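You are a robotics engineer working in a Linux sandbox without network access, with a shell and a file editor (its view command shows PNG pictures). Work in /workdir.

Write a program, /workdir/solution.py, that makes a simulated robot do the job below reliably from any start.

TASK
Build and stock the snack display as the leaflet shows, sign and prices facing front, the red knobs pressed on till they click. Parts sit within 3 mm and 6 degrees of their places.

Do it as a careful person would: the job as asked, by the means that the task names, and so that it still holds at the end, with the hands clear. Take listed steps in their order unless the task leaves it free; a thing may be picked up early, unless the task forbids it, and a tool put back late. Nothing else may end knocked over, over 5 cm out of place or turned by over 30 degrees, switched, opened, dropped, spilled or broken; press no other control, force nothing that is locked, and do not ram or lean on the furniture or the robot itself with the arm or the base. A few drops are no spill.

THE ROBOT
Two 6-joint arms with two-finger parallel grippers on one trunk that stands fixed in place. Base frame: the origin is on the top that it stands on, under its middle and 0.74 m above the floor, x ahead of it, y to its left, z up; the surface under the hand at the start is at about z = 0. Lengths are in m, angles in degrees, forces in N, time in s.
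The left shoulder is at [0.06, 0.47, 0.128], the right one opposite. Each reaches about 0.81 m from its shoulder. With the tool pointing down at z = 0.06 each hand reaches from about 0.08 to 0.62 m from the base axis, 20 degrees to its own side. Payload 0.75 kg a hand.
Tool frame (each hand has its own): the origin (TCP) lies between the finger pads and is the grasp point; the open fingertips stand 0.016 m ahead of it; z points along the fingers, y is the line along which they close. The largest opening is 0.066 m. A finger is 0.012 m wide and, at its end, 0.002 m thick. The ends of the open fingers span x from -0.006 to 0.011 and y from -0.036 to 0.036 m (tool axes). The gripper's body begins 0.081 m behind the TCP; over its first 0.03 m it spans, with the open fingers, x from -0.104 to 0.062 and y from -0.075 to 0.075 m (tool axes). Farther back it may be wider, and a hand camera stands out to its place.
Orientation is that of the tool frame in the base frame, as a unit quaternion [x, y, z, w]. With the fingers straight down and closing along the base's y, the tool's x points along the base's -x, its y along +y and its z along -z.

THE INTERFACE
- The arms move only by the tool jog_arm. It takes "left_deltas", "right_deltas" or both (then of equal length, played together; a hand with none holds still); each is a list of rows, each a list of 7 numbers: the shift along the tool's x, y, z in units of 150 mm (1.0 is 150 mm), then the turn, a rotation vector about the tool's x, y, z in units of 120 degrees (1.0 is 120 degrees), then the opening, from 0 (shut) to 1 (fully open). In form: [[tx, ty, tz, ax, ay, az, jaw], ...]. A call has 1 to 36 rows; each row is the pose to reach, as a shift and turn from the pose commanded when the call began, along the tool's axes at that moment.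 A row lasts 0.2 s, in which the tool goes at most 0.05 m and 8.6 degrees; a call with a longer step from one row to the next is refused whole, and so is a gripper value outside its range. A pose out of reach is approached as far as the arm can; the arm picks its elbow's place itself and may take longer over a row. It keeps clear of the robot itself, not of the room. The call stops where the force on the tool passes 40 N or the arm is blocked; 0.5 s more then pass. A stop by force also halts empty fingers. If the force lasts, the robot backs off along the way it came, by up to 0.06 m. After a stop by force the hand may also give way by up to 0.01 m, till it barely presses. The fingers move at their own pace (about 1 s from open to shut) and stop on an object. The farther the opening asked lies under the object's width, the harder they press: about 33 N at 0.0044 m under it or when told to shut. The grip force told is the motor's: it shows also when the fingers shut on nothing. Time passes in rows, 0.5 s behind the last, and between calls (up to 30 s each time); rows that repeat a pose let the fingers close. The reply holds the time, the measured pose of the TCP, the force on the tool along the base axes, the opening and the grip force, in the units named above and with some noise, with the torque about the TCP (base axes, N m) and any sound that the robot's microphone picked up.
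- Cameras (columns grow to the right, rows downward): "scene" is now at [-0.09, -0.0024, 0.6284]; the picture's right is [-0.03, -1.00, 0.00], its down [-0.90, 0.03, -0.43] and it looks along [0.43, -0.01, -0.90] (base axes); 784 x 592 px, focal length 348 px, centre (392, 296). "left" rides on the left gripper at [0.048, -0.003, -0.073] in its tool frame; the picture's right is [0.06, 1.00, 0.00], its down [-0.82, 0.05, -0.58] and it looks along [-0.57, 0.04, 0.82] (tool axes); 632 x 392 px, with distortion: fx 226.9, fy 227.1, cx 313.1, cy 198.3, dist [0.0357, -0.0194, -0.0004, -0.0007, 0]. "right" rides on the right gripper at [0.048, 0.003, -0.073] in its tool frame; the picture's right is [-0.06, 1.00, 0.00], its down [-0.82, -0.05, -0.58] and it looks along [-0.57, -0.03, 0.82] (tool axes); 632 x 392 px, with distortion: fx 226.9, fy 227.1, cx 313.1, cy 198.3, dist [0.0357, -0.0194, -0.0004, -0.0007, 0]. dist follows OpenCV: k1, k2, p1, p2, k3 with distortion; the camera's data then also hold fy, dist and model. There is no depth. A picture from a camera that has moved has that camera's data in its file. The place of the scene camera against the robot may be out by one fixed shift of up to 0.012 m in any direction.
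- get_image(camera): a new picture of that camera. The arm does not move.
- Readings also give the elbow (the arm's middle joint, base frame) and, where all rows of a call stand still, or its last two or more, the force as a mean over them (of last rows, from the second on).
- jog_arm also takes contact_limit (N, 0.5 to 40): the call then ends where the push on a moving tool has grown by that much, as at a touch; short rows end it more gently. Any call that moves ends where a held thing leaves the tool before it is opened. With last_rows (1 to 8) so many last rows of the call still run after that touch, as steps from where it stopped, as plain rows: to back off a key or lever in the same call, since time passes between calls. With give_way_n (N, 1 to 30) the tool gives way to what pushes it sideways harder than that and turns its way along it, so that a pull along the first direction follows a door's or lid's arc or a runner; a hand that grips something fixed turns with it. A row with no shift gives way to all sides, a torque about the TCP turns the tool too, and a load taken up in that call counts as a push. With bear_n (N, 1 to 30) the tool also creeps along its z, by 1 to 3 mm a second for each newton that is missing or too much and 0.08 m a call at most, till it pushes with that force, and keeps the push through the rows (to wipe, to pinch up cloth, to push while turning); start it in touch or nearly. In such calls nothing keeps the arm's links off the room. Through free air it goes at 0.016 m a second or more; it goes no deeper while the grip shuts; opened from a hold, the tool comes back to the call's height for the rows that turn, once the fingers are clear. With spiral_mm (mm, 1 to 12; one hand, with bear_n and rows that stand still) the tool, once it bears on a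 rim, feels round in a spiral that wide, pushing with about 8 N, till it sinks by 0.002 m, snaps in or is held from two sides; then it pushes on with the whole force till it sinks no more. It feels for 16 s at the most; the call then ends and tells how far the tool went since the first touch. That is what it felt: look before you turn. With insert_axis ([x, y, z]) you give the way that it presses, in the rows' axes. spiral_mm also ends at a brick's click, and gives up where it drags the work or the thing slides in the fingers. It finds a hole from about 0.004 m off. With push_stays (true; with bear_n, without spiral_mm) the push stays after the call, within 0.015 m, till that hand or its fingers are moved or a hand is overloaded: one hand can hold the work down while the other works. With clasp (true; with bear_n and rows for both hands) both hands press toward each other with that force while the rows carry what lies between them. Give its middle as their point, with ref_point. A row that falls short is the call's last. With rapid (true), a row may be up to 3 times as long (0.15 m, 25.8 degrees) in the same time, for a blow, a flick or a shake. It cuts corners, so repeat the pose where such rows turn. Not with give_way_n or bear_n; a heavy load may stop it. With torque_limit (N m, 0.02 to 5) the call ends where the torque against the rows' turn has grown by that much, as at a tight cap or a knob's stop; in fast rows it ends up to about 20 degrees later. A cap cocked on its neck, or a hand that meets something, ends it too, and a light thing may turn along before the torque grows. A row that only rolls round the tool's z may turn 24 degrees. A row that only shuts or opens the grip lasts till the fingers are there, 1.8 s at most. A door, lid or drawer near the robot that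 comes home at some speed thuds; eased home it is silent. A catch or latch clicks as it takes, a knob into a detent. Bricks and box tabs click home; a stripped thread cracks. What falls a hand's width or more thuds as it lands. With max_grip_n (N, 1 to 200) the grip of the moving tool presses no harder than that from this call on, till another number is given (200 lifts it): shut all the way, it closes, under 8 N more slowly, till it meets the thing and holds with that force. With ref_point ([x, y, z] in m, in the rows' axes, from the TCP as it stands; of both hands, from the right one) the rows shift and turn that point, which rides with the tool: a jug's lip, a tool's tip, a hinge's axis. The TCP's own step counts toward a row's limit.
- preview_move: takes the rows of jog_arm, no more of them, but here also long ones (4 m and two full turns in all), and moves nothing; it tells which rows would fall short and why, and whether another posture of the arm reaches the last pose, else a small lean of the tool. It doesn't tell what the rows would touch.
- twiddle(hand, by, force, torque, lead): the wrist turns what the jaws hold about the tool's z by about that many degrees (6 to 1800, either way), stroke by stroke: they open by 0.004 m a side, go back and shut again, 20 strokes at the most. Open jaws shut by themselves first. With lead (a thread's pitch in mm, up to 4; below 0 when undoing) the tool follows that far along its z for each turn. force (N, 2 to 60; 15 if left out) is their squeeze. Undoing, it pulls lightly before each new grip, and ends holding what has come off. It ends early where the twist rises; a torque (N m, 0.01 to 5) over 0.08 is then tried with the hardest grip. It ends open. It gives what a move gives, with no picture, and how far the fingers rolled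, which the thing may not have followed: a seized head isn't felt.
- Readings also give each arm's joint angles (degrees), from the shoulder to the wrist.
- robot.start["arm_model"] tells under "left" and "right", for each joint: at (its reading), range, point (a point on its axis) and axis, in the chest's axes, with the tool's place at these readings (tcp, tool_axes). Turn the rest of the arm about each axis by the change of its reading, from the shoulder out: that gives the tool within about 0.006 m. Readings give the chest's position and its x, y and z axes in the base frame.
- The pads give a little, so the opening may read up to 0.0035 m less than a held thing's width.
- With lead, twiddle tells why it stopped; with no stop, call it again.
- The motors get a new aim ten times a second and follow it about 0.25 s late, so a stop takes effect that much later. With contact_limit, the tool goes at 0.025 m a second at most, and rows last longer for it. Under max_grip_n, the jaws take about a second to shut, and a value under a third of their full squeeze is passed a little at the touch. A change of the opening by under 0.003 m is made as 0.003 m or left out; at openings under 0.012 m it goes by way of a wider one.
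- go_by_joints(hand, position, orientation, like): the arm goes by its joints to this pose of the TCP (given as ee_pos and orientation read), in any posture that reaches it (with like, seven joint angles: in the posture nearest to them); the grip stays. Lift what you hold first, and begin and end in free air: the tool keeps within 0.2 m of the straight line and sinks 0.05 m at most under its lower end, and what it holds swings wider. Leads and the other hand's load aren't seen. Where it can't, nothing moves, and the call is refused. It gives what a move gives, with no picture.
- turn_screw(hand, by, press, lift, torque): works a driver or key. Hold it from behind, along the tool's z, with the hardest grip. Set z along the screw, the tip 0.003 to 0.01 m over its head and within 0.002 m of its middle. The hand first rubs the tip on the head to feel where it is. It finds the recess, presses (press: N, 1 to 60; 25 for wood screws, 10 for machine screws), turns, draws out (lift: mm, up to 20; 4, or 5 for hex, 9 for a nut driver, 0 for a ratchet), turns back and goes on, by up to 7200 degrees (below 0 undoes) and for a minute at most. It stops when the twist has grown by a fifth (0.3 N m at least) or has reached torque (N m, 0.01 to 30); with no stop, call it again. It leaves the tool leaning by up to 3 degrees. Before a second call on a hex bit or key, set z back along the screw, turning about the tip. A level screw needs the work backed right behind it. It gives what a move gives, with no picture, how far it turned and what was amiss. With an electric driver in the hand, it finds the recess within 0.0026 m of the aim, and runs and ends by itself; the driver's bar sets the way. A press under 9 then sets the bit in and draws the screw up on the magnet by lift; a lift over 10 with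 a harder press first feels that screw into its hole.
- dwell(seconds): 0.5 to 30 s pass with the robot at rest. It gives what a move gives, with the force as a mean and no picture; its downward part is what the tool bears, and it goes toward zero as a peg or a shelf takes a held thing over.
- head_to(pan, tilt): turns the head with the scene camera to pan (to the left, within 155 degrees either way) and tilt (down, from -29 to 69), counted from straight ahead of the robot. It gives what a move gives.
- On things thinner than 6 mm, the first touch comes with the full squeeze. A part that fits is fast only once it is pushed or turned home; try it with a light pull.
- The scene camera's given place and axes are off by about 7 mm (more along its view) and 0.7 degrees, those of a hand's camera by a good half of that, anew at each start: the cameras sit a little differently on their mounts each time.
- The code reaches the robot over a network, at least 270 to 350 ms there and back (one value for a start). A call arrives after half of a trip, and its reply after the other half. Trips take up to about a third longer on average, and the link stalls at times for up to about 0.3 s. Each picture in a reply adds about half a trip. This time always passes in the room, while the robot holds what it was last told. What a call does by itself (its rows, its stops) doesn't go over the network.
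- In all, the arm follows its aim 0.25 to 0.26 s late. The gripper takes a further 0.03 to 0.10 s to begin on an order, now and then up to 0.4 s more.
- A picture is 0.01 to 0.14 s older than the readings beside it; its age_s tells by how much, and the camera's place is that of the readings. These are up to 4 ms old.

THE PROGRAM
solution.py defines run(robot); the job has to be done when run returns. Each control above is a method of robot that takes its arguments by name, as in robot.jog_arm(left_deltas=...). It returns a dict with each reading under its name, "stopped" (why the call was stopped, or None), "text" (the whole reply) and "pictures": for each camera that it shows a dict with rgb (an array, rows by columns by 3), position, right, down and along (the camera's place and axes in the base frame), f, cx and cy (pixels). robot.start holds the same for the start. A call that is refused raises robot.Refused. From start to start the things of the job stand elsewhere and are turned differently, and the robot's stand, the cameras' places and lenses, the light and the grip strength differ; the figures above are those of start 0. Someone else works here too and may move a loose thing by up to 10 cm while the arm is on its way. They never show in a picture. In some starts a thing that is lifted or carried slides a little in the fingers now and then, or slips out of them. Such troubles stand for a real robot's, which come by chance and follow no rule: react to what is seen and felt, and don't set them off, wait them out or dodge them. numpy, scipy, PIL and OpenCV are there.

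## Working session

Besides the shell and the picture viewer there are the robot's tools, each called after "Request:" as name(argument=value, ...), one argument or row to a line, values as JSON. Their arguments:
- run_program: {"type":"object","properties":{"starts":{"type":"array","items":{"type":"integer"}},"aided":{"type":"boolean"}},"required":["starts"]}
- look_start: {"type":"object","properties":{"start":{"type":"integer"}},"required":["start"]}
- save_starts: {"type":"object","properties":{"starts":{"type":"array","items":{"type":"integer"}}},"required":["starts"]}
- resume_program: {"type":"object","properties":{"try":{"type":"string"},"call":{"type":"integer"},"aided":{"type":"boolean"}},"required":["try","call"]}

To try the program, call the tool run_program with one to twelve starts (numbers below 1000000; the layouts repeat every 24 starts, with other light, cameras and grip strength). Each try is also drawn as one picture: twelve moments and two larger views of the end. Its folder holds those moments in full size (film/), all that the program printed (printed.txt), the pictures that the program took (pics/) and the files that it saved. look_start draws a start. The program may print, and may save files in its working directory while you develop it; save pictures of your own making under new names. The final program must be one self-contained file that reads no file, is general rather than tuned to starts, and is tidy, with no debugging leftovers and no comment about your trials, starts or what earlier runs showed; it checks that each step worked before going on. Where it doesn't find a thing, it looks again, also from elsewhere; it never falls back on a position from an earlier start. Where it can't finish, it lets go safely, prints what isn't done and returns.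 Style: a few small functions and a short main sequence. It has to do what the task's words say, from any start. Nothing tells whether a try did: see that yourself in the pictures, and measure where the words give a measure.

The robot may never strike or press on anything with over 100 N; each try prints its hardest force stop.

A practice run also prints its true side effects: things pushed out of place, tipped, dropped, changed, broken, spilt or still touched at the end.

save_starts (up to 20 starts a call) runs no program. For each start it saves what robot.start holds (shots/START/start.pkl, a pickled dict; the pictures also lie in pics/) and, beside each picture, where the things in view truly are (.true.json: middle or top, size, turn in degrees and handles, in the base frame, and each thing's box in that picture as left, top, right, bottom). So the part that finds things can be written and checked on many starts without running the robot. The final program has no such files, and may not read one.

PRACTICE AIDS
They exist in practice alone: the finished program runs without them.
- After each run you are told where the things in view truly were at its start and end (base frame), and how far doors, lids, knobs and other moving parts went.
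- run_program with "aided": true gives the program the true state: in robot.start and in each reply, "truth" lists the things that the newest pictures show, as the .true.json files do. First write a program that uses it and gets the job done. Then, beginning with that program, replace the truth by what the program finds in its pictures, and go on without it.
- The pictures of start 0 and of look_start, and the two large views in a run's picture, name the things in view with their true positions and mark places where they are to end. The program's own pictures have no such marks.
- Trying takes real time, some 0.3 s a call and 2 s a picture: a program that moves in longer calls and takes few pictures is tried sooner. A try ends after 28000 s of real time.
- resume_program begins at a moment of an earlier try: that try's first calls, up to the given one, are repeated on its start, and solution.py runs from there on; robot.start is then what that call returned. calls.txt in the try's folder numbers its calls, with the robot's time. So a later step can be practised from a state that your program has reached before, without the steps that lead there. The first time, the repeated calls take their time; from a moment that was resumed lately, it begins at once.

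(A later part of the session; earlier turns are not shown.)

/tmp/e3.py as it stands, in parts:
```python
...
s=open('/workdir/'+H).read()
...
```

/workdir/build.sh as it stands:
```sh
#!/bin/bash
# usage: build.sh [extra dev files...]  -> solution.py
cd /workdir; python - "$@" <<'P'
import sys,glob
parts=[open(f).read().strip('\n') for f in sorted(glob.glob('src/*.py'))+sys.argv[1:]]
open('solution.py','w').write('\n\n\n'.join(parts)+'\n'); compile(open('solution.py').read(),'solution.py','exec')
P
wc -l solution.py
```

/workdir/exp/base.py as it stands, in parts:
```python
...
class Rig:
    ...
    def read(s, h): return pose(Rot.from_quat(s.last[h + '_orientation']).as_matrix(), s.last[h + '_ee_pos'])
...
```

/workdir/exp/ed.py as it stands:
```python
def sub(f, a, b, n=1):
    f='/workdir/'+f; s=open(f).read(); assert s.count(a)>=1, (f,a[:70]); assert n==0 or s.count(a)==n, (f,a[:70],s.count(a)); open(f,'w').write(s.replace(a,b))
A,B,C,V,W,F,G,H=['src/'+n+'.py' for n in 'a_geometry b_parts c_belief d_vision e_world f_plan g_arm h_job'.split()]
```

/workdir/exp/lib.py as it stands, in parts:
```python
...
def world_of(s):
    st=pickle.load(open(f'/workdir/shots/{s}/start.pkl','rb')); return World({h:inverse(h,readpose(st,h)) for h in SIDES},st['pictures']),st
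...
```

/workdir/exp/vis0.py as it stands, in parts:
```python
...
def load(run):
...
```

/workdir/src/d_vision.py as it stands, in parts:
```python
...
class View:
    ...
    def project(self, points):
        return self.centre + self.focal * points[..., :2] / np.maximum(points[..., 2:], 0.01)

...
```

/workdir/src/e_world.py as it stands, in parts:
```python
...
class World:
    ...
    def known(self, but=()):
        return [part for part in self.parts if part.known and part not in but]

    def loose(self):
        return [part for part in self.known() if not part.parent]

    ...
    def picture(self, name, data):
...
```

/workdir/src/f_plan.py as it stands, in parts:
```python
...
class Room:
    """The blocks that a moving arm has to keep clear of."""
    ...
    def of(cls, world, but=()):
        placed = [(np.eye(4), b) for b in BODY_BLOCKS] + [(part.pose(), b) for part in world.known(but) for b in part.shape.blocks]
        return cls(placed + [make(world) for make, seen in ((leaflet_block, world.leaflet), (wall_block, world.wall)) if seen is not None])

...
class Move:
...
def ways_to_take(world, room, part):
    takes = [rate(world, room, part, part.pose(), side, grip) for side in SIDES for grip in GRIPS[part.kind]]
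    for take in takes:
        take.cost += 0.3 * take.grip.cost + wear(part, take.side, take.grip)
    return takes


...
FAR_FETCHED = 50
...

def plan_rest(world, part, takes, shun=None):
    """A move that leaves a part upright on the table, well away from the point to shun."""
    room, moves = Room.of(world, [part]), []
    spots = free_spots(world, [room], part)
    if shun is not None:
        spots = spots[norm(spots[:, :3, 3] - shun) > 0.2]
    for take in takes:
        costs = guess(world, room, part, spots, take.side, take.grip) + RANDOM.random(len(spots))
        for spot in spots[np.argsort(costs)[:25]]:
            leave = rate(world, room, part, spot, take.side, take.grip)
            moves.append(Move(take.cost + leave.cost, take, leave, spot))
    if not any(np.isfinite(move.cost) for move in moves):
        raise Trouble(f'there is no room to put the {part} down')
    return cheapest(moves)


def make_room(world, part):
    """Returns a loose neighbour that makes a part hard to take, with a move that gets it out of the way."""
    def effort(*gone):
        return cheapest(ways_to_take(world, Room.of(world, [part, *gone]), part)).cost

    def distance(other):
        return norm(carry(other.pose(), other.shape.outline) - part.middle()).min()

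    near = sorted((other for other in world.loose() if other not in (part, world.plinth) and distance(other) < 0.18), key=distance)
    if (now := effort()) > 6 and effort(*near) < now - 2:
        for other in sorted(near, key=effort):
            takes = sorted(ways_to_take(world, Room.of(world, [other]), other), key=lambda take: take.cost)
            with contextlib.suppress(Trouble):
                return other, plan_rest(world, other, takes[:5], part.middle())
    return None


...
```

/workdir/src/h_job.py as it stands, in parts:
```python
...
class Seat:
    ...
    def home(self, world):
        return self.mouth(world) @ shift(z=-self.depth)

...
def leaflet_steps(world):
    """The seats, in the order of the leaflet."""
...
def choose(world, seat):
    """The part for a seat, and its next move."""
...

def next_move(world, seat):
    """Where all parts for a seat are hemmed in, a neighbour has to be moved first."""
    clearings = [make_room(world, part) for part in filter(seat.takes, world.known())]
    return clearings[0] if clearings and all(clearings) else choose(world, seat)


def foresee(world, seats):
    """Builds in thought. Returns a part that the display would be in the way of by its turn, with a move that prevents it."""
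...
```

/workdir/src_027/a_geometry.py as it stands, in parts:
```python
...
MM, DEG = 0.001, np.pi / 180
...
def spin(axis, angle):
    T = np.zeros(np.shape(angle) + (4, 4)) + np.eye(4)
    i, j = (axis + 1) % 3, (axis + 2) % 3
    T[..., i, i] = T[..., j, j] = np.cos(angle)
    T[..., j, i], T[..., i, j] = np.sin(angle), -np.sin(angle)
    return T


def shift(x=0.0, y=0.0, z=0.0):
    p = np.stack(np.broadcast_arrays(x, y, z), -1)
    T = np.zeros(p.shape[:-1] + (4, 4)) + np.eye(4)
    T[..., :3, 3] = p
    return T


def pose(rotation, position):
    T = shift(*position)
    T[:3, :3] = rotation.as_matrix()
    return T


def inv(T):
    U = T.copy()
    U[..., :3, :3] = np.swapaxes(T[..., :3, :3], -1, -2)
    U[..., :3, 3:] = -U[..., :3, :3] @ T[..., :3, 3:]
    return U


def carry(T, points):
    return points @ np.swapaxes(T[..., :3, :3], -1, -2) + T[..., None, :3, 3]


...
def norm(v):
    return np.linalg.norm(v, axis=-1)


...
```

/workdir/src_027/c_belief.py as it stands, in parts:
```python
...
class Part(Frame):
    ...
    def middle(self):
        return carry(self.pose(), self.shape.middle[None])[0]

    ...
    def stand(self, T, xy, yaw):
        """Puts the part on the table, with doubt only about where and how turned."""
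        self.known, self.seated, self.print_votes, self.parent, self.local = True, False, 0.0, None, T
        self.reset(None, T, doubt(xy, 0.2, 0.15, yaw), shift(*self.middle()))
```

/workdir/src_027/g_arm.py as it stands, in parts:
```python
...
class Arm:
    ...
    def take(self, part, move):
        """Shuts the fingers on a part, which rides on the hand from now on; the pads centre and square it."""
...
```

```bash
cd /workdir; export OMP_NUM_THREADS=1; cat > exp/l2.py <<'E'
exec(open('/workdir/exp/st.py').read())
L=pickle.load(open('/workdir/exp/layouts.pkl','rb')); s=int(sys.argv[1]); wall=float(sys.argv[2])
for seed in range(int(sys.argv[3])):
    RANDOM=np.random.default_rng(seed); w,st=world_of(s)
    for a,T in zip(w.parts,L[s]['poses']): a.stand(T,1,1)
    p=w.picture('scene',st['pictures']['scene']); w.leaflet=p.project(carry(inv(p.camera.pose()),L[s]['leaf'])),L[s]['lean']
    w.wall=p.project(carry(inv(p.camera.pose()),np.array([[L[s]['leaf'][:,0].mean()+wall,0,0]])))[0]
    seats=leaflet_steps(w); o=[]
    for _ in range(8):
        f=foresee(w,seats)
        if not f: break
        o+=['STAGE %s %s %s(%.0f)'%(f[0],f[1].side[0],f[1].spot[:2,3].round(2),f[1].cost)]; f[0].stand(f[1].spot,1,1)
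    for seat in seats[:9]:
        for _ in range(3):
            a,m=next_move(w,seat)
            if m.spot is None: break
            o+=['%s %s %s(%.0f)'%(a,m.side[0],m.spot[:2,3].round(2),m.cost)]; a.stand(m.spot,1,1)
        a.local=seat.home(w); a.seated=True; seat.part=a
    print(wall,seed,*o,flush=True)
E
timeout 560 python exp/l2.py 2 .18 5 > /tmp/a1.txt & timeout 560 python exp/l2.py 2 .5 5 > /tmp/a2.txt; wait; cat /tmp/a1.txt /tmp/a2.txt
```

```text
0.18 0 STAGE shelf l [ 0.46 -0.05](6) riser l [0.47 0.11](9) riser l [0.42 0.06](8) shelf l [ 0.48 -0.06](8)
0.18 1 STAGE shelf l [ 0.46 -0.04](6) STAGE riser r [ 0.27 -0.24](4) STAGE riser r [ 0.31 -0.2 ](4) shelf l [ 0.44 -0.06](8)
0.18 2 riser l [0.44 0.05](5) riser l [0.45 0.02](5) shelf l [ 0.46 -0.05](5) shelf l [ 0.45 -0.06](7)
0.18 3 riser l [0.44 0.01](5) riser l [0.46 0.01](6) shelf l [ 0.43 -0.01](6) shelf l [ 0.46 -0.04](6)
0.18 4 riser l [0.44 0.04](5) riser l [0.45 0.02](5) shelf l [ 0.46 -0.04](5) shelf l [ 0.45 -0.06](7)
0.5 0 riser l [0.44 0.02](5) riser l [0.44 0.  ](5) shelf l [ 0.46 -0.02](6) shelf l [ 0.45 -0.03](8)
0.5 1 riser l [0.44 0.03](5) riser l [0.44 0.04](5) shelf l [ 0.46 -0.02](5) shelf l [ 0.47 -0.06](7)
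0.5 2 riser l [0.45 0.02](5) riser l [0.45 0.04](5) shelf l [ 0.46 -0.04](5) shelf l [ 0.44 -0.06](7)
0.5 3 riser l [0.44 0.01](5) riser l [0.44 0.02](5) shelf l [ 0.43 -0.03](6) shelf l [0.49 0.01](8)
0.5 4 riser l [0.44 0.03](5) riser l [0.45 0.01](5) shelf l [ 0.44 -0.02](6) shelf l [ 0.47 -0.02](9) shelf r [ 0.45 -0.22](5)
```

```bash
cd /workdir; export OMP_NUM_THREADS=1; python - <<'E'
exec(open('/workdir/exp/ed.py').read())
sub(F,'''def plan_rest(world, part, takes, shun=None):''','''def plan_rest(world, part, takes, shun=None):''')
sub(F,'''def make_room(world, part):
''','''def move_away(world, parts, point):
    """The first of the parts that can be moved well away from a point, with that move."""
    for part in parts:
        takes = sorted(ways_to_take(world, Room.of(world, [part]), part), key=lambda take: take.cost)
        with contextlib.suppress(Trouble):
            return part, plan_rest(world, part, takes[:5], point)
    return None


def neighbours(world, point, but):
    """The loose parts near a point, the nearest first."""
    distances = {part: norm(carry(part.pose(), part.shape.outline) - point).min() for part in world.loose() if part not in (world.plinth, *but)}
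    return sorted((part for part in distances if distances[part] < 0.18), key=distances.get)


def make_room(world, part):
''')
sub(F,'''    def distance(other):
        return norm(carry(other.pose(), other.shape.outline) - part.middle()).min()

    near = sorted((other for other in world.loose() if other not in (part, world.plinth) and distance(other) < 0.18), key=distance)
    if (now := effort()) > 6 and effort(*near) < now - 2:
        for other in sorted(near, key=effort):
            takes = sorted(ways_to_take(world, Room.of(world, [other]), other), key=lambda take: take.cost)
            with contextlib.suppress(Trouble):
                return other, plan_rest(world, other, takes[:5], part.middle())
    return None
''','''    near = neighbours(world, part.middle(), [part])
    if (now := effort()) > 6 and effort(*near) < now - 2:
        return move_away(world, sorted(near, key=effort), part.middle())
    return None
''')
sub(H,'''def next_move(world, seat):
    """Where all parts for a seat are hemmed in, a neighbour has to be moved first."""
    clearings = [make_room(world, part) for part in filter(seat.takes, world.known())]
    return clearings[0] if clearings and all(clearings) else choose(world, seat)
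''','''def clear_spot(world, seat):
    """Returns a loose part that stands where the one for a seat would change hands, with a move that gets it out of the way."""
    bare, same_seat = copy.deepcopy((world, seat))
    for part in bare.loose():
        part.known = part is bare.plinth or same_seat.takes(part)
    move = choose(bare, same_seat)[1]
    if move.spot is None or move.cost > FAR_FETCHED:
        return None
    return move_away(world, neighbours(world, move.spot[:3, 3], list(filter(seat.takes, world.parts))), move.spot[:3, 3])


def next_move(world, seat):
    """Where the parts for a seat are hemmed in, or have no spot to change hands at, another has to be moved first."""
    clearings = [make_room(world, part) for part in filter(seat.takes, world.known())]
    if clearings and all(clearings):
        return clearings[0]
    part, move = choose(world, seat)
    return (move.cost > FAR_FETCHED and clear_spot(world, seat)) or (part, move)
''')
E
cat > exp/l3.py <<'E'
exec(open('/workdir/exp/st.py').read())
L=pickle.load(open('/workdir/exp/layouts.pkl','rb')); s=2
for seed in map(int,sys.argv[1:]):
    RANDOM=np.random.default_rng(seed); w,st=world_of(s); t0=time.time()
    for a,T in zip(w.parts,L[s]['poses']): a.stand(T,1,1)
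    p=w.picture('scene',st['pictures']['scene']); w.leaflet=p.project(carry(inv(p.camera.pose()),L[s]['leaf'])),L[s]['lean']
    w.wall=p.project(carry(inv(p.camera.pose()),np.array([[L[s]['leaf'][:,0].mean()+.18,0,0]])))[0]
    seats=leaflet_steps(w); o=[]
    w.parts[2].stand(shift(.46,.03)@spin(Z,90*DEG),1,1)
    for seat in seats[:9]:
        for _ in range(4):
            a,m=next_move(w,seat)
            if m.spot is None: break
            o+=['%s %s %s(%.0f)'%(a,m.side[0],m.spot[:2,3].round(2),m.cost)]; a.stand(m.spot,1,1)
        a.local=seat.home(w); a.seated=True; seat.part=a
    print(seed,*o,'%.0f s'%(time.time()-t0),flush=True)
E
timeout 560 python exp/l3.py 0 1 > /tmp/a1.txt 2>&1 & timeout 560 python exp/l3.py 2 3 > /tmp/a2.txt 2>&1; wait; cat /tmp/a1.txt /tmp/a2.txt
```

```text
0 riser l [0.27 0.08](56) riser l [0.26 0.08](56) riser l [0.27 0.08](56) riser l [0.27 0.08](56) riser l [0.27 0.08](56) riser l [0.26 0.08](56) riser l [0.27 0.08](56) riser l [0.28 0.07](55) shelf l [ 0.47 -0.06](8) 117 s
1 riser l [0.27 0.08](56) riser l [0.27 0.08](56) riser l [0.27 0.08](56) riser l [0.27 0.08](56) riser l [0.27 0.07](56) riser l [0.27 0.08](56) riser l [0.31 0.07](56) riser l [0.27 0.08](56) shelf l [ 0.45 -0.05](7) 117 s
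2 riser l [0.27 0.08](56) riser l [0.28 0.08](56) riser l [0.27 0.08](56) riser l [0.26 0.08](56) riser l [0.28 0.08](56) riser l [0.26 0.08](56) riser l [0.27 0.08](56) riser l [0.26 0.08](56) shelf l [ 0.46 -0.03](6) 123 s
3 riser l [0.27 0.08](56) riser l [0.26 0.08](56) riser l [0.26 0.08](56) riser l [0.26 0.08](56) riser l [0.26 0.08](56) riser l [0.26 0.08](56) riser l [0.26 0.08](56) riser l [0.27 0.08](56) shelf l [ 0.45 -0.06](7) 125 s
```

```bash
cd /workdir; export OMP_NUM_THREADS=1; sed -i 's/a.local=seat.home(w); a.seated=True; seat.part=a/seat.fill(w,a)/' exp/l3.py exp/l2.py exp/plan.py
timeout 560 python exp/l3.py 0 1 > /tmp/a1.txt 2>&1 & timeout 560 python exp/l3.py 2 3 > /tmp/a2.txt 2>&1; wait; cat /tmp/a1.txt /tmp/a2.txt
```

```text
0 shelf l [0.5  0.28](1) riser l [0.44 0.02](5) riser l [0.44 0.04](5) shelf l [0.44 0.07](7) shelf l [ 0.45 -0.05](5) shelf l [ 0.45 -0.05](6) 53 s
1 shelf l [0.49 0.27](1) riser l [0.44 0.02](5) riser l [0.44 0.01](5) shelf l [ 0.44 -0.05](5) shelf l [0.5  0.07](9) 51 s
2 shelf l [0.49 0.29](1) riser l [0.44 0.01](5) riser l [ 0.44 -0.01](5) shelf l [ 0.46 -0.05](5) shelf l [ 0.47 -0.05](6) 56 s
3 shelf l [0.52 0.32](1) riser l [0.45 0.02](5) riser l [0.46 0.04](6) shelf l [0.46 0.  ](5) shelf l [ 0.46 -0.01](7) 49 s
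```

```bash
cd /workdir; ./build.sh dev/log.py && rm -rf src_028 && cp -r src src_028 && python -c "import ast;ast.parse(open('solution.py').read())" && ls dev && df -h . | tail -1
```

```text
2271 solution.py
KEEP
log.py
only.py
selfcol.py
steep.py
steps.py
/dev/vda        252G  8.8G   73G  11% /
```

Request:
run_program(
  starts=[60,61,62,63,64,65,66,67,68,69,70,71],
)

```text
start 60: the program ran to its end; ended at 1279 s after 587 calls; force stops 0; side effects: none; picture: runs/028_start60/film.png
truly, at the start (base frame, m): display plinth middle [0.282, -0.047, 0.018], turned -19.0 degrees; riser middle [0.152, 0.32, 0.027], turned -110.0 degrees; bag shelf middle [0.32, 0.294, 0.012], turned -93.0 degrees; pink mini bag middle [0.33, -0.409, 0.04], turned -113.0 degrees; green mini bag middle [0.4, -0.519, 0.04], turned -20.0 degrees; blue mini bag middle [0.273, -0.361, 0.04], turned -79.0 degrees; sign mast middle [0.474, -0.213, 0.104], turned -95.0 degrees; riser middle [0.528, -0.059, 0.027], turned 92.0 degrees; bag shelf middle [0.436, 0.244, 0.012], turned -86.0 degrees; pink mini bag middle [0.134, -0.27, 0.04], turned -66.0 degrees; green mini bag middle [0.51, 0.115, 0.04], turned 21.0 degrees; blue mini bag middle [0.344, -0.238, 0.04], turned 133.0 degrees; sign mast middle [0.375, -0.333, 0.104], turned -117.0 degrees; header sign middle [0.594, 0.314, 0.028], turned -56.0 degrees; pink price tag middle [0.465, -0.425, 0.016], turned -146.0 degrees; green price tag middle [0.456, -0.344, 0.016], turned -114.0 degrees
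truly, at the end (base frame, m): display plinth middle [0.282, -0.047, 0.018], turned -19.0 degrees; riser middle [0.392, -0.06, 0.049], turned 52.0 degrees; bag shelf middle [0.27, -0.082, 0.034], turned 161.0 degrees; pink mini bag middle [0.227, -0.003, 0.11], turned 161.0 degrees; green mini bag middle [0.291, -0.026, 0.11], turned 161.0 degrees; blue mini bag middle [0.332, -0.104, 0.07], turned 161.0 degrees; sign mast middle [0.215, 0.058, 0.114], turned 56.0 degrees; riser middle [0.188, 0.01, 0.049], turned 147.0 degrees; bag shelf middle [0.29, -0.025, 0.074], turned 161.0 degrees; pink mini bag middle [0.208, -0.06, 0.07], turned 161.0 degrees; green mini bag middle [0.271, -0.083, 0.07], turned -19.0 degrees; blue mini bag middle [0.352, -0.047, 0.11], turned 161.0 degrees; sign mast middle [0.4, -0.006, 0.114], turned -127.0 degrees; header sign middle [0.308, 0.026, 0.178], turned -19.0 degrees; pink price tag middle [0.194, -0.103, 0.026], turned -19.0 degrees; green price tag middle [0.256, -0.125, 0.026], turned -19.0 degrees
The display is built and stocked.

start 61: the program ran to its end; ended at 2300 s after 1087 calls; force stops 0; side effects: none; picture: runs/028_start61/film.png
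truly, at the start (base frame, m): display plinth middle [0.347, 0.038, 0.018], turned 171.0 degrees; riser middle [0.167, -0.073, 0.027], turned 96.0 degrees; bag shelf middle [0.333, 0.464, 0.012], turned 87.0 degrees; pink mini bag middle [0.22, -0.135, 0.04], turned 127.0 degrees; green mini bag middle [0.279, -0.266, 0.04], turned 108.0 degrees; blue mini bag middle [0.363, -0.238, 0.04], turned -86.0 degrees; sign mast middle [0.466, -0.131, 0.104], turned -92.0 degrees; riser middle [0.638, 0.112, 0.027], turned 47.0 degrees; bag shelf middle [0.412, 0.219, 0.012], turned -3.0 degrees; pink mini bag middle [0.421, -0.352, 0.04], turned -146.0 degrees; green mini bag middle [0.105, -0.076, 0.04], turned 55.0 degrees; blue mini bag middle [0.333, -0.127, 0.04], turned -67.0 degrees; sign mast middle [0.488, -0.192, 0.104], turned -90.0 degrees; header sign middle [0.509, 0.363, 0.028], turned 44.0 degrees; pink price tag middle [0.199, -0.375, 0.016], turned -97.0 degrees; green price tag middle [0.413, -0.293, 0.016], turned 82.0 degrees
truly, at the end (base frame, m): display plinth middle [0.347, 0.038, 0.018], turned 171.0 degrees; riser middle [0.45, -0.001, 0.049], turned 140.0 degrees; bag shelf middle [0.344, 0.014, 0.074], turned 172.0 degrees; pink mini bag middle [0.41, 0.006, 0.11], turned 172.0 degrees; green mini bag middle [0.344, 0.014, 0.11], turned -8.0 degrees; blue mini bag middle [0.279, 0.023, 0.11], turned -8.0 degrees; sign mast middle [0.432, -0.053, 0.114], turned -59.0 degrees; riser middle [0.237, 0.03, 0.049], turned -73.0 degrees; bag shelf middle [0.352, 0.073, 0.034], turned -9.0 degrees; pink mini bag middle [0.417, 0.064, 0.07], turned 171.0 degrees; green mini bag middle [0.362, 0.163, 0.022], turned -9.0 degrees; blue mini bag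 middle [0.288, 0.082, 0.07], turned -9.0 degrees; sign mast middle [0.238, -0.025, 0.114], turned -23.0 degrees; header sign middle [0.335, -0.039, 0.178], turned 172.0 degrees; pink price tag middle [0.425, 0.109, 0.026], turned 171.0 degrees; green price tag middle [0.484, 0.26, 0.007], turned 174.0 degrees
Trouble: the mast does not go in
Trouble: the green bag has shifted in the fingers
Trouble: the green tag has shifted in the fingers
Trouble: the fingers shut on 0 mm, which is not the green tag
Trouble: no hand can take the green tag
Trouble: no hand can take the green tag
Trouble: no hand can take the green tag
Trouble: no hand can take the green tag
Trouble: no hand can take the green tag
Trouble: no hand can take the green tag
Not in place: green tag, blue tag

start 62: the program ran to its end; ended at 1438 s after 669 calls; force stops 0; side effects: none; picture: runs/028_start62/film.png
truly, at the start (base frame, m): display plinth middle [0.383, -0.002, 0.018], turned -96.0 degrees; riser middle [0.219, 0.5, 0.027], turned 169.0 degrees; bag shelf middle [0.302, 0.326, 0.012], turned -90.0 degrees; pink mini bag middle [0.328, -0.3, 0.04], turned 20.0 degrees; green mini bag middle [0.162, -0.245, 0.04], turned -14.0 degrees; blue mini bag middle [0.207, -0.019, 0.04], turned 89.0 degrees; sign mast middle [0.559, -0.061, 0.104], turned -87.0 degrees; riser middle [0.146, 0.016, 0.027], turned 88.0 degrees; bag shelf middle [0.376, 0.282, 0.012], turned 81.0 degrees; pink mini bag middle [0.165, -0.32, 0.04], turned 158.0 degrees; green mini bag middle [0.211, 0.064, 0.04], turned 93.0 degrees; blue mini bag middle [0.41, -0.225, 0.04], turned 128.0 degrees; sign mast middle [0.352, -0.247, 0.104], turned -109.0 degrees; header sign middle [0.526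, 0.277, 0.028], turned -130.0 degrees; pink price tag middle [0.238, -0.114, 0.016], turned -103.0 degrees; green price tag middle [0.171, 0.146, 0.016], turned 158.0 degrees
truly, at the end (base frame, m): display plinth middle [0.383, -0.002, 0.018], turned -96.0 degrees; riser middle [0.418, 0.104, 0.049], turned -3.0 degrees; bag shelf middle [0.406, -0.003, 0.074], turned 84.0 degrees; pink mini bag middle [0.413, 0.062, 0.11], turned 84.0 degrees; green mini bag middle [0.347, 0.001, 0.07], turned 84.0 degrees; blue mini bag middle [0.4, -0.068, 0.11], turned -96.0 degrees; sign mast middle [0.471, 0.087, 0.114], turned -13.0 degrees; riser middle [0.395, -0.111, 0.049], turned -126.0 degrees; bag shelf middle [0.346, 0.002, 0.034], turned -96.0 degrees; pink mini bag middle [0.353, 0.068, 0.07], turned -96.0 degrees; green mini bag middle [0.406, -0.002, 0.11], turned -97.0 degrees; blue mini bag middle [0.339, -0.064, 0.07], turned -96.0 degrees; sign mast middle [0.451, -0.107, 0.114], turned -122.0 degrees; header sign middle [0.461, -0.01, 0.178], turned -96.0 degrees; pink price tag middle [0.309, 0.072, 0.026], turned -96.0 degrees; green price tag middle [0.301, 0.007, 0.026], turned -96.0 degrees
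The display is built and stocked.

start 63: the program ran to its end; ended at 480 s after 205 calls; force stops 0; side effects: none; picture: runs/028_start63/film.png
truly, at the start (base frame, m): display plinth middle [0.436, -0.007, 0.018], turned 0.0 degrees; riser middle [0.104, 0.145, 0.027], turned 114.0 degrees; bag shelf middle [0.308, 0.281, 0.012], turned 90.0 degrees; pink mini bag middle [0.157, -0.135, 0.04], turned 77.0 degrees; green mini bag middle [0.209, -0.432, 0.04], turned -130.0 degrees; blue mini bag middle [0.417, -0.314, 0.04], turned 48.0 degrees; sign mast middle [0.432, -0.252, 0.104], turned -108.0 degrees; riser middle [0.185, 0.162, 0.027], turned -110.0 degrees; bag shelf middle [0.375, 0.275, 0.012], turned -94.0 degrees; pink mini bag middle [0.447, -0.498, 0.04], turned -118.0 degrees; green mini bag middle [0.329, -0.514, 0.04], turned -153.0 degrees; blue mini bag middle [0.331, -0.36, 0.04], turned -9.0 degrees; sign mast middle [0.472, -0.196, 0.104], turned -71.0 degrees; header sign middle [0.573, 0.255, 0.028], turned 37.0 degrees; pink price tag middle [0.159, -0.261, 0.016], turned 58.0 degrees; green price tag middle [0.355, -0.248, 0.016], turned -22.0 degrees
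truly, at the end (base frame, m): display plinth middle [0.436, -0.007, 0.018], turned 0.0 degrees; riser middle [0.104, 0.145, 0.027], turned 114.0 degrees; bag shelf middle [0.308, 0.281, 0.012], turned 90.0 degrees; pink mini bag middle [0.157, -0.135, 0.04], turned 77.0 degrees; green mini bag middle [0.209, -0.432, 0.04], turned -130.0 degrees; blue mini bag middle [0.417, -0.314, 0.04], turned 48.0 degrees; sign mast middle [0.534, 0.071, 0.114], turned -9.0 degrees; riser middle [0.185, 0.162, 0.027], turned -110.0 degrees; bag shelf middle [0.375, 0.275, 0.012], turned -94.0 degrees; pink mini bag middle [0.447, -0.498, 0.04], turned -118.0 degrees; green mini bag middle [0.329, -0.514, 0.04], turned -153.0 degrees; blue mini bag middle [0.331, -0.36, 0.04], turned -9.0 degrees; sign mast middle [0.339, 0.072, 0.114], turned 65.0 degrees; header sign middle [0.437, 0.072, 0.178], turned 0.0 degrees; pink price tag middle [0.159, -0.261, 0.016], turned 58.0 degrees; green price tag middle [0.355, -0.248, 0.016], turned -22.0 degrees
Trouble: the knob has shifted in the fingers
Trouble: there is no room to put the knob down
Trouble: there is no room to put the knob down
Trouble: there is no room to put the knob down
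Trouble: there is no room to put the knob down
Trouble: there is no room to put the knob down
Trouble: there is no room to put the knob down
Trouble: there is no room to put the knob down
Trouble: there is no room to put the knob down
Trouble: there is no room to put the knob down
Trouble: there is no room to put the knob down
Trouble: there is no room to put the knob down
Not in place: right knob, left riser, right riser, lower shelf, upper shelf, upper green bag, upper pink bag, upper blue bag, lower green bag, lower pink bag, lower blue bag, pink tag, green tag, blue tag

start 64: the program ran to its end; ended at 1395 s after 650 calls; force stops 0; side effects: none; picture: runs/028_start64/film.png
truly, at the start (base frame, m): display plinth middle [0.4, -0.055, 0.018], turned -89.0 degrees; riser middle [0.348, 0.168, 0.027], turned 100.0 degrees; bag shelf middle [0.124, 0.226, 0.012], turned -98.0 degrees; pink mini bag middle [0.476, -0.415, 0.04], turned -161.0 degrees; green mini bag middle [0.377, -0.418, 0.04], turned 30.0 degrees; blue mini bag middle [0.246, -0.13, 0.04], turned 7.0 degrees; sign mast middle [0.444, -0.22, 0.104], turned -92.0 degrees; riser middle [0.294, 0.152, 0.027], turned 40.0 degrees; bag shelf middle [0.336, 0.361, 0.012], turned -96.0 degrees; pink mini bag middle [0.255, -0.223, 0.04], turned 65.0 degrees; green mini bag middle [0.561, -0.007, 0.04], turned 4.0 degrees; blue mini bag middle [0.2, -0.324, 0.04], turned 158.0 degrees; sign mast middle [0.444, -0.275, 0.104], turned -126.0 degrees; header sign middle [0.45, 0.236, 0.028], turned 95.0 degrees; pink price tag middle [0.315, -0.5, 0.016], turned 135.0 degrees; green price tag middle [0.217, -0.026, 0.016], turned -2.0 degrees
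truly, at the end (base frame, m): display plinth middle [0.4, -0.055, 0.018], turned -89.0 degrees; riser middle [0.423, 0.054, 0.049], turned -113.0 degrees; bag shelf middle [0.424, -0.055, 0.074], turned 90.0 degrees; pink mini bag middle [0.424, 0.011, 0.11], turned -90.0 degrees; green mini bag middle [0.424, -0.055, 0.11], turned -90.0 degrees; blue mini bag middle [0.424, -0.12, 0.11], turned -89.0 degrees; sign mast middle [0.477, 0.044, 0.114], turned 36.0 degrees; riser middle [0.425, -0.162, 0.049], turned -93.0 degrees; bag shelf middle [0.364, -0.056, 0.034], turned 91.0 degrees; pink mini bag middle [0.362, 0.01, 0.07], turned -89.0 degrees; green mini bag middle [0.365, -0.055, 0.07], turned -88.0 degrees; blue mini bag middle [0.366, -0.123, 0.07], turned -89.0 degrees; sign mast middle [0.48, -0.152, 0.114], turned -96.0 degrees; header sign middle [0.478, -0.054, 0.178], turned -89.0 degrees; pink price tag middle [0.318, 0.01, 0.026], turned -89.0 degrees; green price tag middle [0.318, -0.056, 0.026], turned -89.0 degrees
Trouble: the knob is not where it was
The display is built and stocked.

start 65: the program ran to its end; ended at 1427 s after 666 calls; force stops 0; side effects: none; picture: runs/028_start65/film.png
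truly, at the start (base frame, m): display plinth middle [0.396, 0.077, 0.018], turned -85.0 degrees; riser middle [0.201, 0.294, 0.027], turned 59.0 degrees; bag shelf middle [0.323, 0.47, 0.012], turned 74.0 degrees; pink mini bag middle [0.258, -0.29, 0.04], turned -139.0 degrees; green mini bag middle [0.368, -0.434, 0.04], turned 128.0 degrees; blue mini bag middle [0.081, -0.247, 0.04], turned -67.0 degrees; sign mast middle [0.421, -0.19, 0.104], turned -62.0 degrees; riser middle [0.107, 0.096, 0.027], turned 78.0 degrees; bag shelf middle [0.428, 0.427, 0.012], turned 93.0 degrees; pink mini bag middle [0.587, 0.037, 0.04], turned -33.0 degrees; green mini bag middle [0.192, 0.006, 0.04], turned 141.0 degrees; blue mini bag middle [0.218, -0.144, 0.04], turned -144.0 degrees; sign mast middle [0.368, -0.219, 0.104], turned -91.0 degrees; header sign middle [0.583, 0.413, 0.028], turned 128.0 degrees; pink price tag middle [0.293, -0.21, 0.016], turned -168.0 degrees; green price tag middle [0.244, 0.102, 0.016], turned -134.0 degrees
truly, at the end (base frame, m): display plinth middle [0.396, 0.077, 0.018], turned -85.0 degrees; riser middle [0.411, 0.186, 0.049], turned -63.0 degrees; bag shelf middle [0.42, 0.078, 0.074], turned -85.0 degrees; pink mini bag middle [0.354, 0.139, 0.07], turned 95.0 degrees; green mini bag middle [0.361, 0.075, 0.07], turned -85.0 degrees; blue mini bag middle [0.366, 0.009, 0.07], turned 95.0 degrees; sign mast middle [0.466, 0.181, 0.114], turned -125.0 degrees; riser middle [0.429, -0.029, 0.049], turned -157.0 degrees; bag shelf middle [0.36, 0.074, 0.034], turned -85.0 degrees; pink mini bag middle [0.414, 0.144, 0.11], turned 95.0 degrees; green mini bag middle [0.42, 0.079, 0.11], turned -85.0 degrees; blue mini bag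 middle [0.426, 0.013, 0.11], turned 95.0 degrees; sign mast middle [0.483, -0.014, 0.114], turned -122.0 degrees; header sign middle [0.475, 0.083, 0.178], turned -85.0 degrees; pink price tag middle [0.309, 0.135, 0.026], turned -86.0 degrees; green price tag middle [0.315, 0.069, 0.026], turned -85.0 degrees
The display is built and stocked.

start 66: the program ran to its end; ended at 1548 s after 760 calls; force stops 0; side effects: none; picture: runs/028_start66/film.png
truly, at the start (base frame, m): display plinth middle [0.38, 0.043, 0.018], turned -90.0 degrees; riser middle [0.289, 0.216, 0.027], turned 118.0 degrees; bag shelf middle [0.588, 0.192, 0.012], turned -106.0 degrees; pink mini bag middle [0.29, -0.183, 0.04], turned 26.0 degrees; green mini bag middle [0.057, -0.323, 0.04], turned -136.0 degrees; blue mini bag middle [0.368, -0.214, 0.04], turned 24.0 degrees; sign mast middle [0.485, -0.171, 0.104], turned -91.0 degrees; riser middle [0.105, 0.151, 0.027], turned -104.0 degrees; bag shelf middle [0.293, 0.576, 0.012], turned -12.0 degrees; pink mini bag middle [0.369, -0.289, 0.04], turned -87.0 degrees; green mini bag middle [0.197, 0.108, 0.04], turned -96.0 degrees; blue mini bag middle [0.468, -0.295, 0.04], turned 172.0 degrees; sign mast middle [0.435, -0.232, 0.104], turned -63.0 degrees; header sign middle [0.417, 0.344, 0.028], turned -153.0 degrees; pink price tag middle [0.362, -0.433, 0.016], turned 10.0 degrees; green price tag middle [0.21, -0.357, 0.016], turned 32.0 degrees
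truly, at the end (base frame, m): display plinth middle [0.38, 0.043, 0.018], turned -90.0 degrees; riser middle [0.404, 0.151, 0.049], turned -39.0 degrees; bag shelf middle [0.404, 0.042, 0.074], turned -90.0 degrees; pink mini bag middle [0.403, 0.108, 0.11], turned 90.0 degrees; green mini bag middle [0.343, 0.044, 0.07], turned -90.0 degrees; blue mini bag middle [0.343, -0.022, 0.07], turned -90.0 degrees; sign mast middle [0.458, -0.055, 0.114], turned 31.0 degrees; riser middle [0.404, -0.065, 0.049], turned 31.0 degrees; bag shelf middle [0.344, 0.043, 0.034], turned 90.0 degrees; pink mini bag middle [0.344, 0.109, 0.07], turned 90.0 degrees; green mini bag middle [0.403, 0.043, 0.11], turned 90.0 degrees; blue mini bag middle [0.403, -0.023, 0.11], turned 90.0 degrees; sign mast middle [0.458, 0.141, 0.114], turned -81.0 degrees; header sign middle [0.459, 0.042, 0.178], turned -90.0 degrees; pink price tag middle [0.299, 0.109, 0.026], turned -90.0 degrees; green price tag middle [0.299, 0.043, 0.026], turned -90.0 degrees
Trouble: the shelf is not where it was
The display is built and stocked.

start 67: the program ran to its end; ended at 754 s after 337 calls; force stops 0; side effects: none; picture: runs/028_start67/film.png
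truly, at the start (base frame, m): display plinth middle [0.398, 0.062, 0.018], turned -90.0 degrees; riser middle [0.575, 0.287, 0.027], turned -67.0 degrees; bag shelf middle [0.291, 0.332, 0.012], turned -90.0 degrees; pink mini bag middle [0.294, -0.133, 0.04], turned 4.0 degrees; green mini bag middle [0.335, -0.335, 0.04], turned -88.0 degrees; blue mini bag middle [0.194, -0.109, 0.04], turned 61.0 degrees; sign mast middle [0.381, -0.178, 0.104], turned -68.0 degrees; riser middle [0.248, 0.08, 0.027], turned -162.0 degrees; bag shelf middle [0.406, 0.358, 0.012], turned -94.0 degrees; pink mini bag middle [0.193, -0.217, 0.04], turned 76.0 degrees; green mini bag middle [0.242, -0.01, 0.04], turned 139.0 degrees; blue mini bag middle [0.172, -0.331, 0.04], turned 71.0 degrees; sign mast middle [0.499, -0.192, 0.104], turned -114.0 degrees; header sign middle [0.465, 0.367, 0.028], turned -91.0 degrees; pink price tag middle [0.4, -0.426, 0.016], turned 163.0 degrees; green price tag middle [0.403, -0.353, 0.016], turned -126.0 degrees
truly, at the end (base frame, m): display plinth middle [0.398, 0.062, 0.018], turned -90.0 degrees; riser middle [0.575, 0.287, 0.027], turned -67.0 degrees; bag shelf middle [0.291, 0.332, 0.012], turned -90.0 degrees; pink mini bag middle [0.294, -0.133, 0.04], turned 4.0 degrees; green mini bag middle [0.335, -0.335, 0.04], turned -88.0 degrees; blue mini bag middle [0.194, -0.109, 0.04], turned 61.0 degrees; sign mast middle [0.439, 0.255, 0.032], turned 20.0 degrees; riser middle [0.248, 0.08, 0.027], turned -162.0 degrees; bag shelf middle [0.406, 0.358, 0.012], turned -94.0 degrees; pink mini bag middle [0.193, -0.217, 0.04], turned 76.0 degrees; green mini bag middle [0.242, -0.01, 0.04], turned 139.0 degrees; blue mini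 bag middle [0.172, -0.331, 0.04], turned 71.0 degrees; sign mast middle [0.476, -0.018, 0.114], turned -99.0 degrees; header sign middle [0.476, 0.09, 0.157], turned -90.0 degrees; pink price tag middle [0.4, -0.426, 0.016], turned 163.0 degrees; green price tag middle [0.403, -0.353, 0.016], turned -126.0 degrees
Trouble: the header does not sit in its place
Trouble: the header does not sit in its place
Trouble: the header is not where it was
Trouble: the header is not where it was
Trouble: the header is not where it was
Trouble: the header is not where it was
Trouble: the header is not where it was
Trouble: the header is not where it was
Not in place: header, left knob, right knob, left riser, right riser, lower shelf, upper shelf, upper green bag, upper pink bag, upper blue bag, lower green bag, lower pink bag, lower blue bag, pink tag, green tag, blue tag

start 68: the program ran to its end; ended at 1584 s after 724 calls; force stops 0; side effects: none; picture: runs/028_start68/film.png
truly, at the start (base frame, m): display plinth middle [0.321, 0.063, 0.018], turned 86.0 degrees; riser middle [0.271, 0.297, 0.027], turned 10.0 degrees; bag shelf middle [0.327, 0.399, 0.012], turned -88.0 degrees; pink mini bag middle [0.331, -0.273, 0.04], turned -30.0 degrees; green mini bag middle [0.101, -0.232, 0.04], turned -25.0 degrees; blue mini bag middle [0.345, -0.176, 0.04], turned 117.0 degrees; sign mast middle [0.473, -0.111, 0.104], turned -127.0 degrees; riser middle [0.224, 0.508, 0.027], turned 137.0 degrees; bag shelf middle [0.396, 0.365, 0.012], turned -91.0 degrees; pink mini bag middle [0.204, -0.335, 0.04], turned 95.0 degrees; green mini bag middle [0.518, 0.1, 0.04], turned -118.0 degrees; blue mini bag middle [0.251, -0.129, 0.04], turned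 -150.0 degrees; sign mast middle [0.445, -0.179, 0.104], turned -61.0 degrees; header sign middle [0.567, 0.277, 0.028], turned -19.0 degrees; pink price tag middle [0.321, -0.356, 0.016], turned -58.0 degrees; green price tag middle [0.169, -0.13, 0.016], turned -133.0 degrees
truly, at the end (base frame, m): display plinth middle [0.321, 0.063, 0.018], turned 86.0 degrees; riser middle [0.289, -0.043, 0.049], turned 157.0 degrees; bag shelf middle [0.297, 0.064, 0.074], turned -94.0 degrees; pink mini bag middle [0.292, -0.001, 0.11], turned -95.0 degrees; green mini bag middle [0.356, 0.059, 0.07], turned 86.0 degrees; blue mini bag middle [0.303, 0.129, 0.11], turned -94.0 degrees; sign mast middle [0.251, 0.167, 0.114], turned 174.0 degrees; riser middle [0.305, 0.173, 0.049], turned 138.0 degrees; bag shelf middle [0.356, 0.06, 0.034], turned -94.0 degrees; pink mini bag middle [0.351, -0.006, 0.07], turned 86.0 degrees; green mini bag middle [0.297, 0.063, 0.11], turned 86.0 degrees; blue mini bag middle [0.361, 0.126, 0.07], turned 86.0 degrees; sign mast middle [0.235, -0.028, 0.114], turned -14.0 degrees; header sign middle [0.243, 0.069, 0.178], turned 86.0 degrees; pink price tag middle [0.398, -0.009, 0.026], turned 86.0 degrees; green price tag middle [0.403, 0.057, 0.026], turned 86.0 degrees
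The display is built and stocked.

start 69: the program ran to its end; ended at 1683 s after 764 calls; force stops 0; side effects: none; picture: runs/028_start69/film.png
truly, at the start (base frame, m): display plinth middle [0.391, 0.082, 0.018], turned -92.0 degrees; riser middle [0.238, 0.157, 0.027], turned -138.0 degrees; bag shelf middle [0.326, 0.378, 0.012], turned -85.0 degrees; pink mini bag middle [0.295, -0.121, 0.04], turned -92.0 degrees; green mini bag middle [0.138, -0.336, 0.04], turned -151.0 degrees; blue mini bag middle [0.429, -0.102, 0.04], turned -127.0 degrees; sign mast middle [0.382, -0.192, 0.104], turned -91.0 degrees; riser middle [0.15, 0.364, 0.027], turned 114.0 degrees; bag shelf middle [0.392, 0.358, 0.012], turned -90.0 degrees; pink mini bag middle [0.426, -0.235, 0.04], turned -6.0 degrees; green mini bag middle [0.209, -0.13, 0.04], turned 27.0 degrees; blue mini bag middle [0.561, 0.139, 0.04], turned 40.0 degrees; sign mast middle [0.479, -0.166, 0.104], turned -108.0 degrees; header sign middle [0.548, 0.384, 0.028], turned 4.0 degrees; pink price tag middle [0.124, -0.254, 0.016], turned 122.0 degrees; green price tag middle [0.13, -0.01, 0.016], turned -3.0 degrees
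truly, at the end (base frame, m): display plinth middle [0.391, 0.082, 0.018], turned -92.0 degrees; riser middle [0.419, 0.189, 0.049], turned -18.0 degrees; bag shelf middle [0.415, 0.081, 0.074], turned 88.0 degrees; pink mini bag middle [0.417, 0.147, 0.11], turned 88.0 degrees; green mini bag middle [0.355, 0.083, 0.07], turned -92.0 degrees; blue mini bag middle [0.352, 0.017, 0.07], turned 88.0 degrees; sign mast middle [0.473, 0.178, 0.114], turned 5.0 degrees; riser middle [0.412, -0.027, 0.049], turned -37.0 degrees; bag shelf middle [0.355, 0.084, 0.034], turned -92.0 degrees; pink mini bag middle [0.356, 0.15, 0.07], turned 88.0 degrees; green mini bag middle [0.414, 0.081, 0.11], turned 88.0 degrees; blue mini bag middle [0.412, 0.016, 0.11], turned 88.0 degrees; sign mast middle [0.467, -0.018, 0.114], turned -103.0 degrees; header sign middle [0.47, 0.08, 0.178], turned -92.0 degrees; pink price tag middle [0.311, 0.15, 0.026], turned -92.0 degrees; green price tag middle [0.31, 0.084, 0.026], turned -92.0 degrees
Trouble: the shelf has slipped out of the fingers
The display is built and stocked.

start 70: the program ran to its end; ended at 1690 s after 770 calls; force stops 0; side effects: none; picture: runs/028_start70/film.png
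truly, at the start (base frame, m): display plinth middle [0.377, 0.014, 0.018], turned 179.0 degrees; riser middle [0.337, 0.442, 0.027], turned 14.0 degrees; bag shelf middle [0.324, 0.288, 0.012], turned -90.0 degrees; pink mini bag middle [0.403, -0.509, 0.04], turned -107.0 degrees; green mini bag middle [0.46, -0.356, 0.04], turned -158.0 degrees; blue mini bag middle [0.574, -0.065, 0.04], turned 24.0 degrees; sign mast middle [0.365, -0.166, 0.104], turned -88.0 degrees; riser middle [0.146, 0.191, 0.027], turned -31.0 degrees; bag shelf middle [0.427, 0.287, 0.012], turned -87.0 degrees; pink mini bag middle [0.291, -0.165, 0.04], turned 3.0 degrees; green mini bag middle [0.215, -0.24, 0.04], turned 150.0 degrees; blue mini bag middle [0.182, -0.365, 0.04], turned 74.0 degrees; sign mast middle [0.45, -0.219, 0.104], turned -68.0 degrees; header sign middle [0.556, 0.258, 0.028], turned 100.0 degrees; pink price tag middle [0.432, -0.139, 0.016], turned 156.0 degrees; green price tag middle [0.203, -0.142, 0.016], turned -9.0 degrees
truly, at the end (base frame, m): display plinth middle [0.377, 0.014, 0.018], turned 179.0 degrees; bag shelf middle [0.377, -0.009, 0.074], turned -1.0 degrees; pink mini bag middle [0.443, -0.01, 0.11], turned 179.0 degrees; green mini bag middle [0.377, -0.009, 0.11], turned -2.0 degrees; blue mini bag middle [0.31, -0.007, 0.11], turned -1.0 degrees; sign mast middle [0.473, -0.066, 0.114], turned -85.0 degrees; riser middle [0.268, -0.007, 0.049], turned 15.0 degrees; bag shelf middle [0.378, 0.05, 0.034], turned -1.0 degrees; pink mini bag middle [0.444, 0.049, 0.07], turned 179.0 degrees; green mini bag middle [0.379, 0.05, 0.07], turned 179.0 degrees; blue mini bag middle [0.313, 0.051, 0.07], turned -1.0 degrees; sign mast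 middle [0.277, -0.062, 0.114], turned 109.0 degrees; header sign middle [0.375, -0.064, 0.178], turned 179.0 degrees; pink price tag middle [0.445, 0.094, 0.026], turned 179.0 degrees; green price tag middle [0.379, 0.096, 0.026], turned 179.0 degrees; blue price tag middle [0.313, 0.098, 0.026], turned 179.0 degrees
Trouble: the shelf has slipped out of the fingers
The display is built and stocked.

start 71: the program ran to its end; ended at 1496 s after 724 calls; force stops 0; side effects: none; picture: runs/028_start71/film.png
truly, at the start (base frame, m): display plinth middle [0.382, 0.058, 0.018], turned -90.0 degrees; riser middle [0.182, 0.048, 0.027], turned -175.0 degrees; bag shelf middle [0.323, 0.442, 0.012], turned -89.0 degrees; pink mini bag middle [0.131, -0.11, 0.04], turned 61.0 degrees; green mini bag middle [0.394, -0.221, 0.04], turned 61.0 degrees; blue mini bag middle [0.296, -0.122, 0.04], turned 71.0 degrees; sign mast middle [0.443, -0.118, 0.104], turned -111.0 degrees; riser middle [0.226, 0.17, 0.027], turned 11.0 degrees; bag shelf middle [0.415, 0.35, 0.012], turned -92.0 degrees; pink mini bag middle [0.168, -0.326, 0.04], turned -50.0 degrees; green mini bag middle [0.54, 0.155, 0.04], turned -98.0 degrees; blue mini bag middle [0.298, -0.428, 0.04], turned 86.0 degrees; sign mast middle [0.364, -0.155, 0.104], turned -117.0 degrees; header sign middle [0.515, 0.33, 0.028], turned -107.0 degrees; pink price tag middle [0.116, -0.222, 0.016], turned -79.0 degrees; green price tag middle [0.397, -0.373, 0.016], turned 56.0 degrees
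truly, at the end (base frame, m): display plinth middle [0.382, 0.058, 0.018], turned -90.0 degrees; riser middle [0.406, -0.05, 0.049], turned 35.0 degrees; bag shelf middle [0.405, 0.058, 0.074], turned 90.0 degrees; pink mini bag middle [0.404, 0.123, 0.11], turned -90.0 degrees; green mini bag middle [0.405, 0.057, 0.11], turned -90.0 degrees; blue mini bag middle [0.405, -0.008, 0.11], turned -90.0 degrees; sign mast middle [0.46, 0.156, 0.114], turned -107.0 degrees; riser middle [0.406, 0.166, 0.049], turned 144.0 degrees; bag shelf middle [0.346, 0.058, 0.034], turned -90.0 degrees; pink mini bag middle [0.345, 0.124, 0.07], turned 90.0 degrees; green mini bag middle [0.346, 0.057, 0.07], turned -90.0 degrees; blue mini bag middle [0.347, -0.009, 0.07], turned -90.0 degrees; sign mast middle [0.46, -0.04, 0.114], turned -145.0 degrees; header sign middle [0.46, 0.058, 0.178], turned -90.0 degrees; pink price tag middle [0.3, 0.124, 0.026], turned -90.0 degrees; green price tag middle [0.3, 0.058, 0.026], turned -90.0 degrees
Trouble: the shelf has slipped out of the fingers
The display is built and stocked.
```

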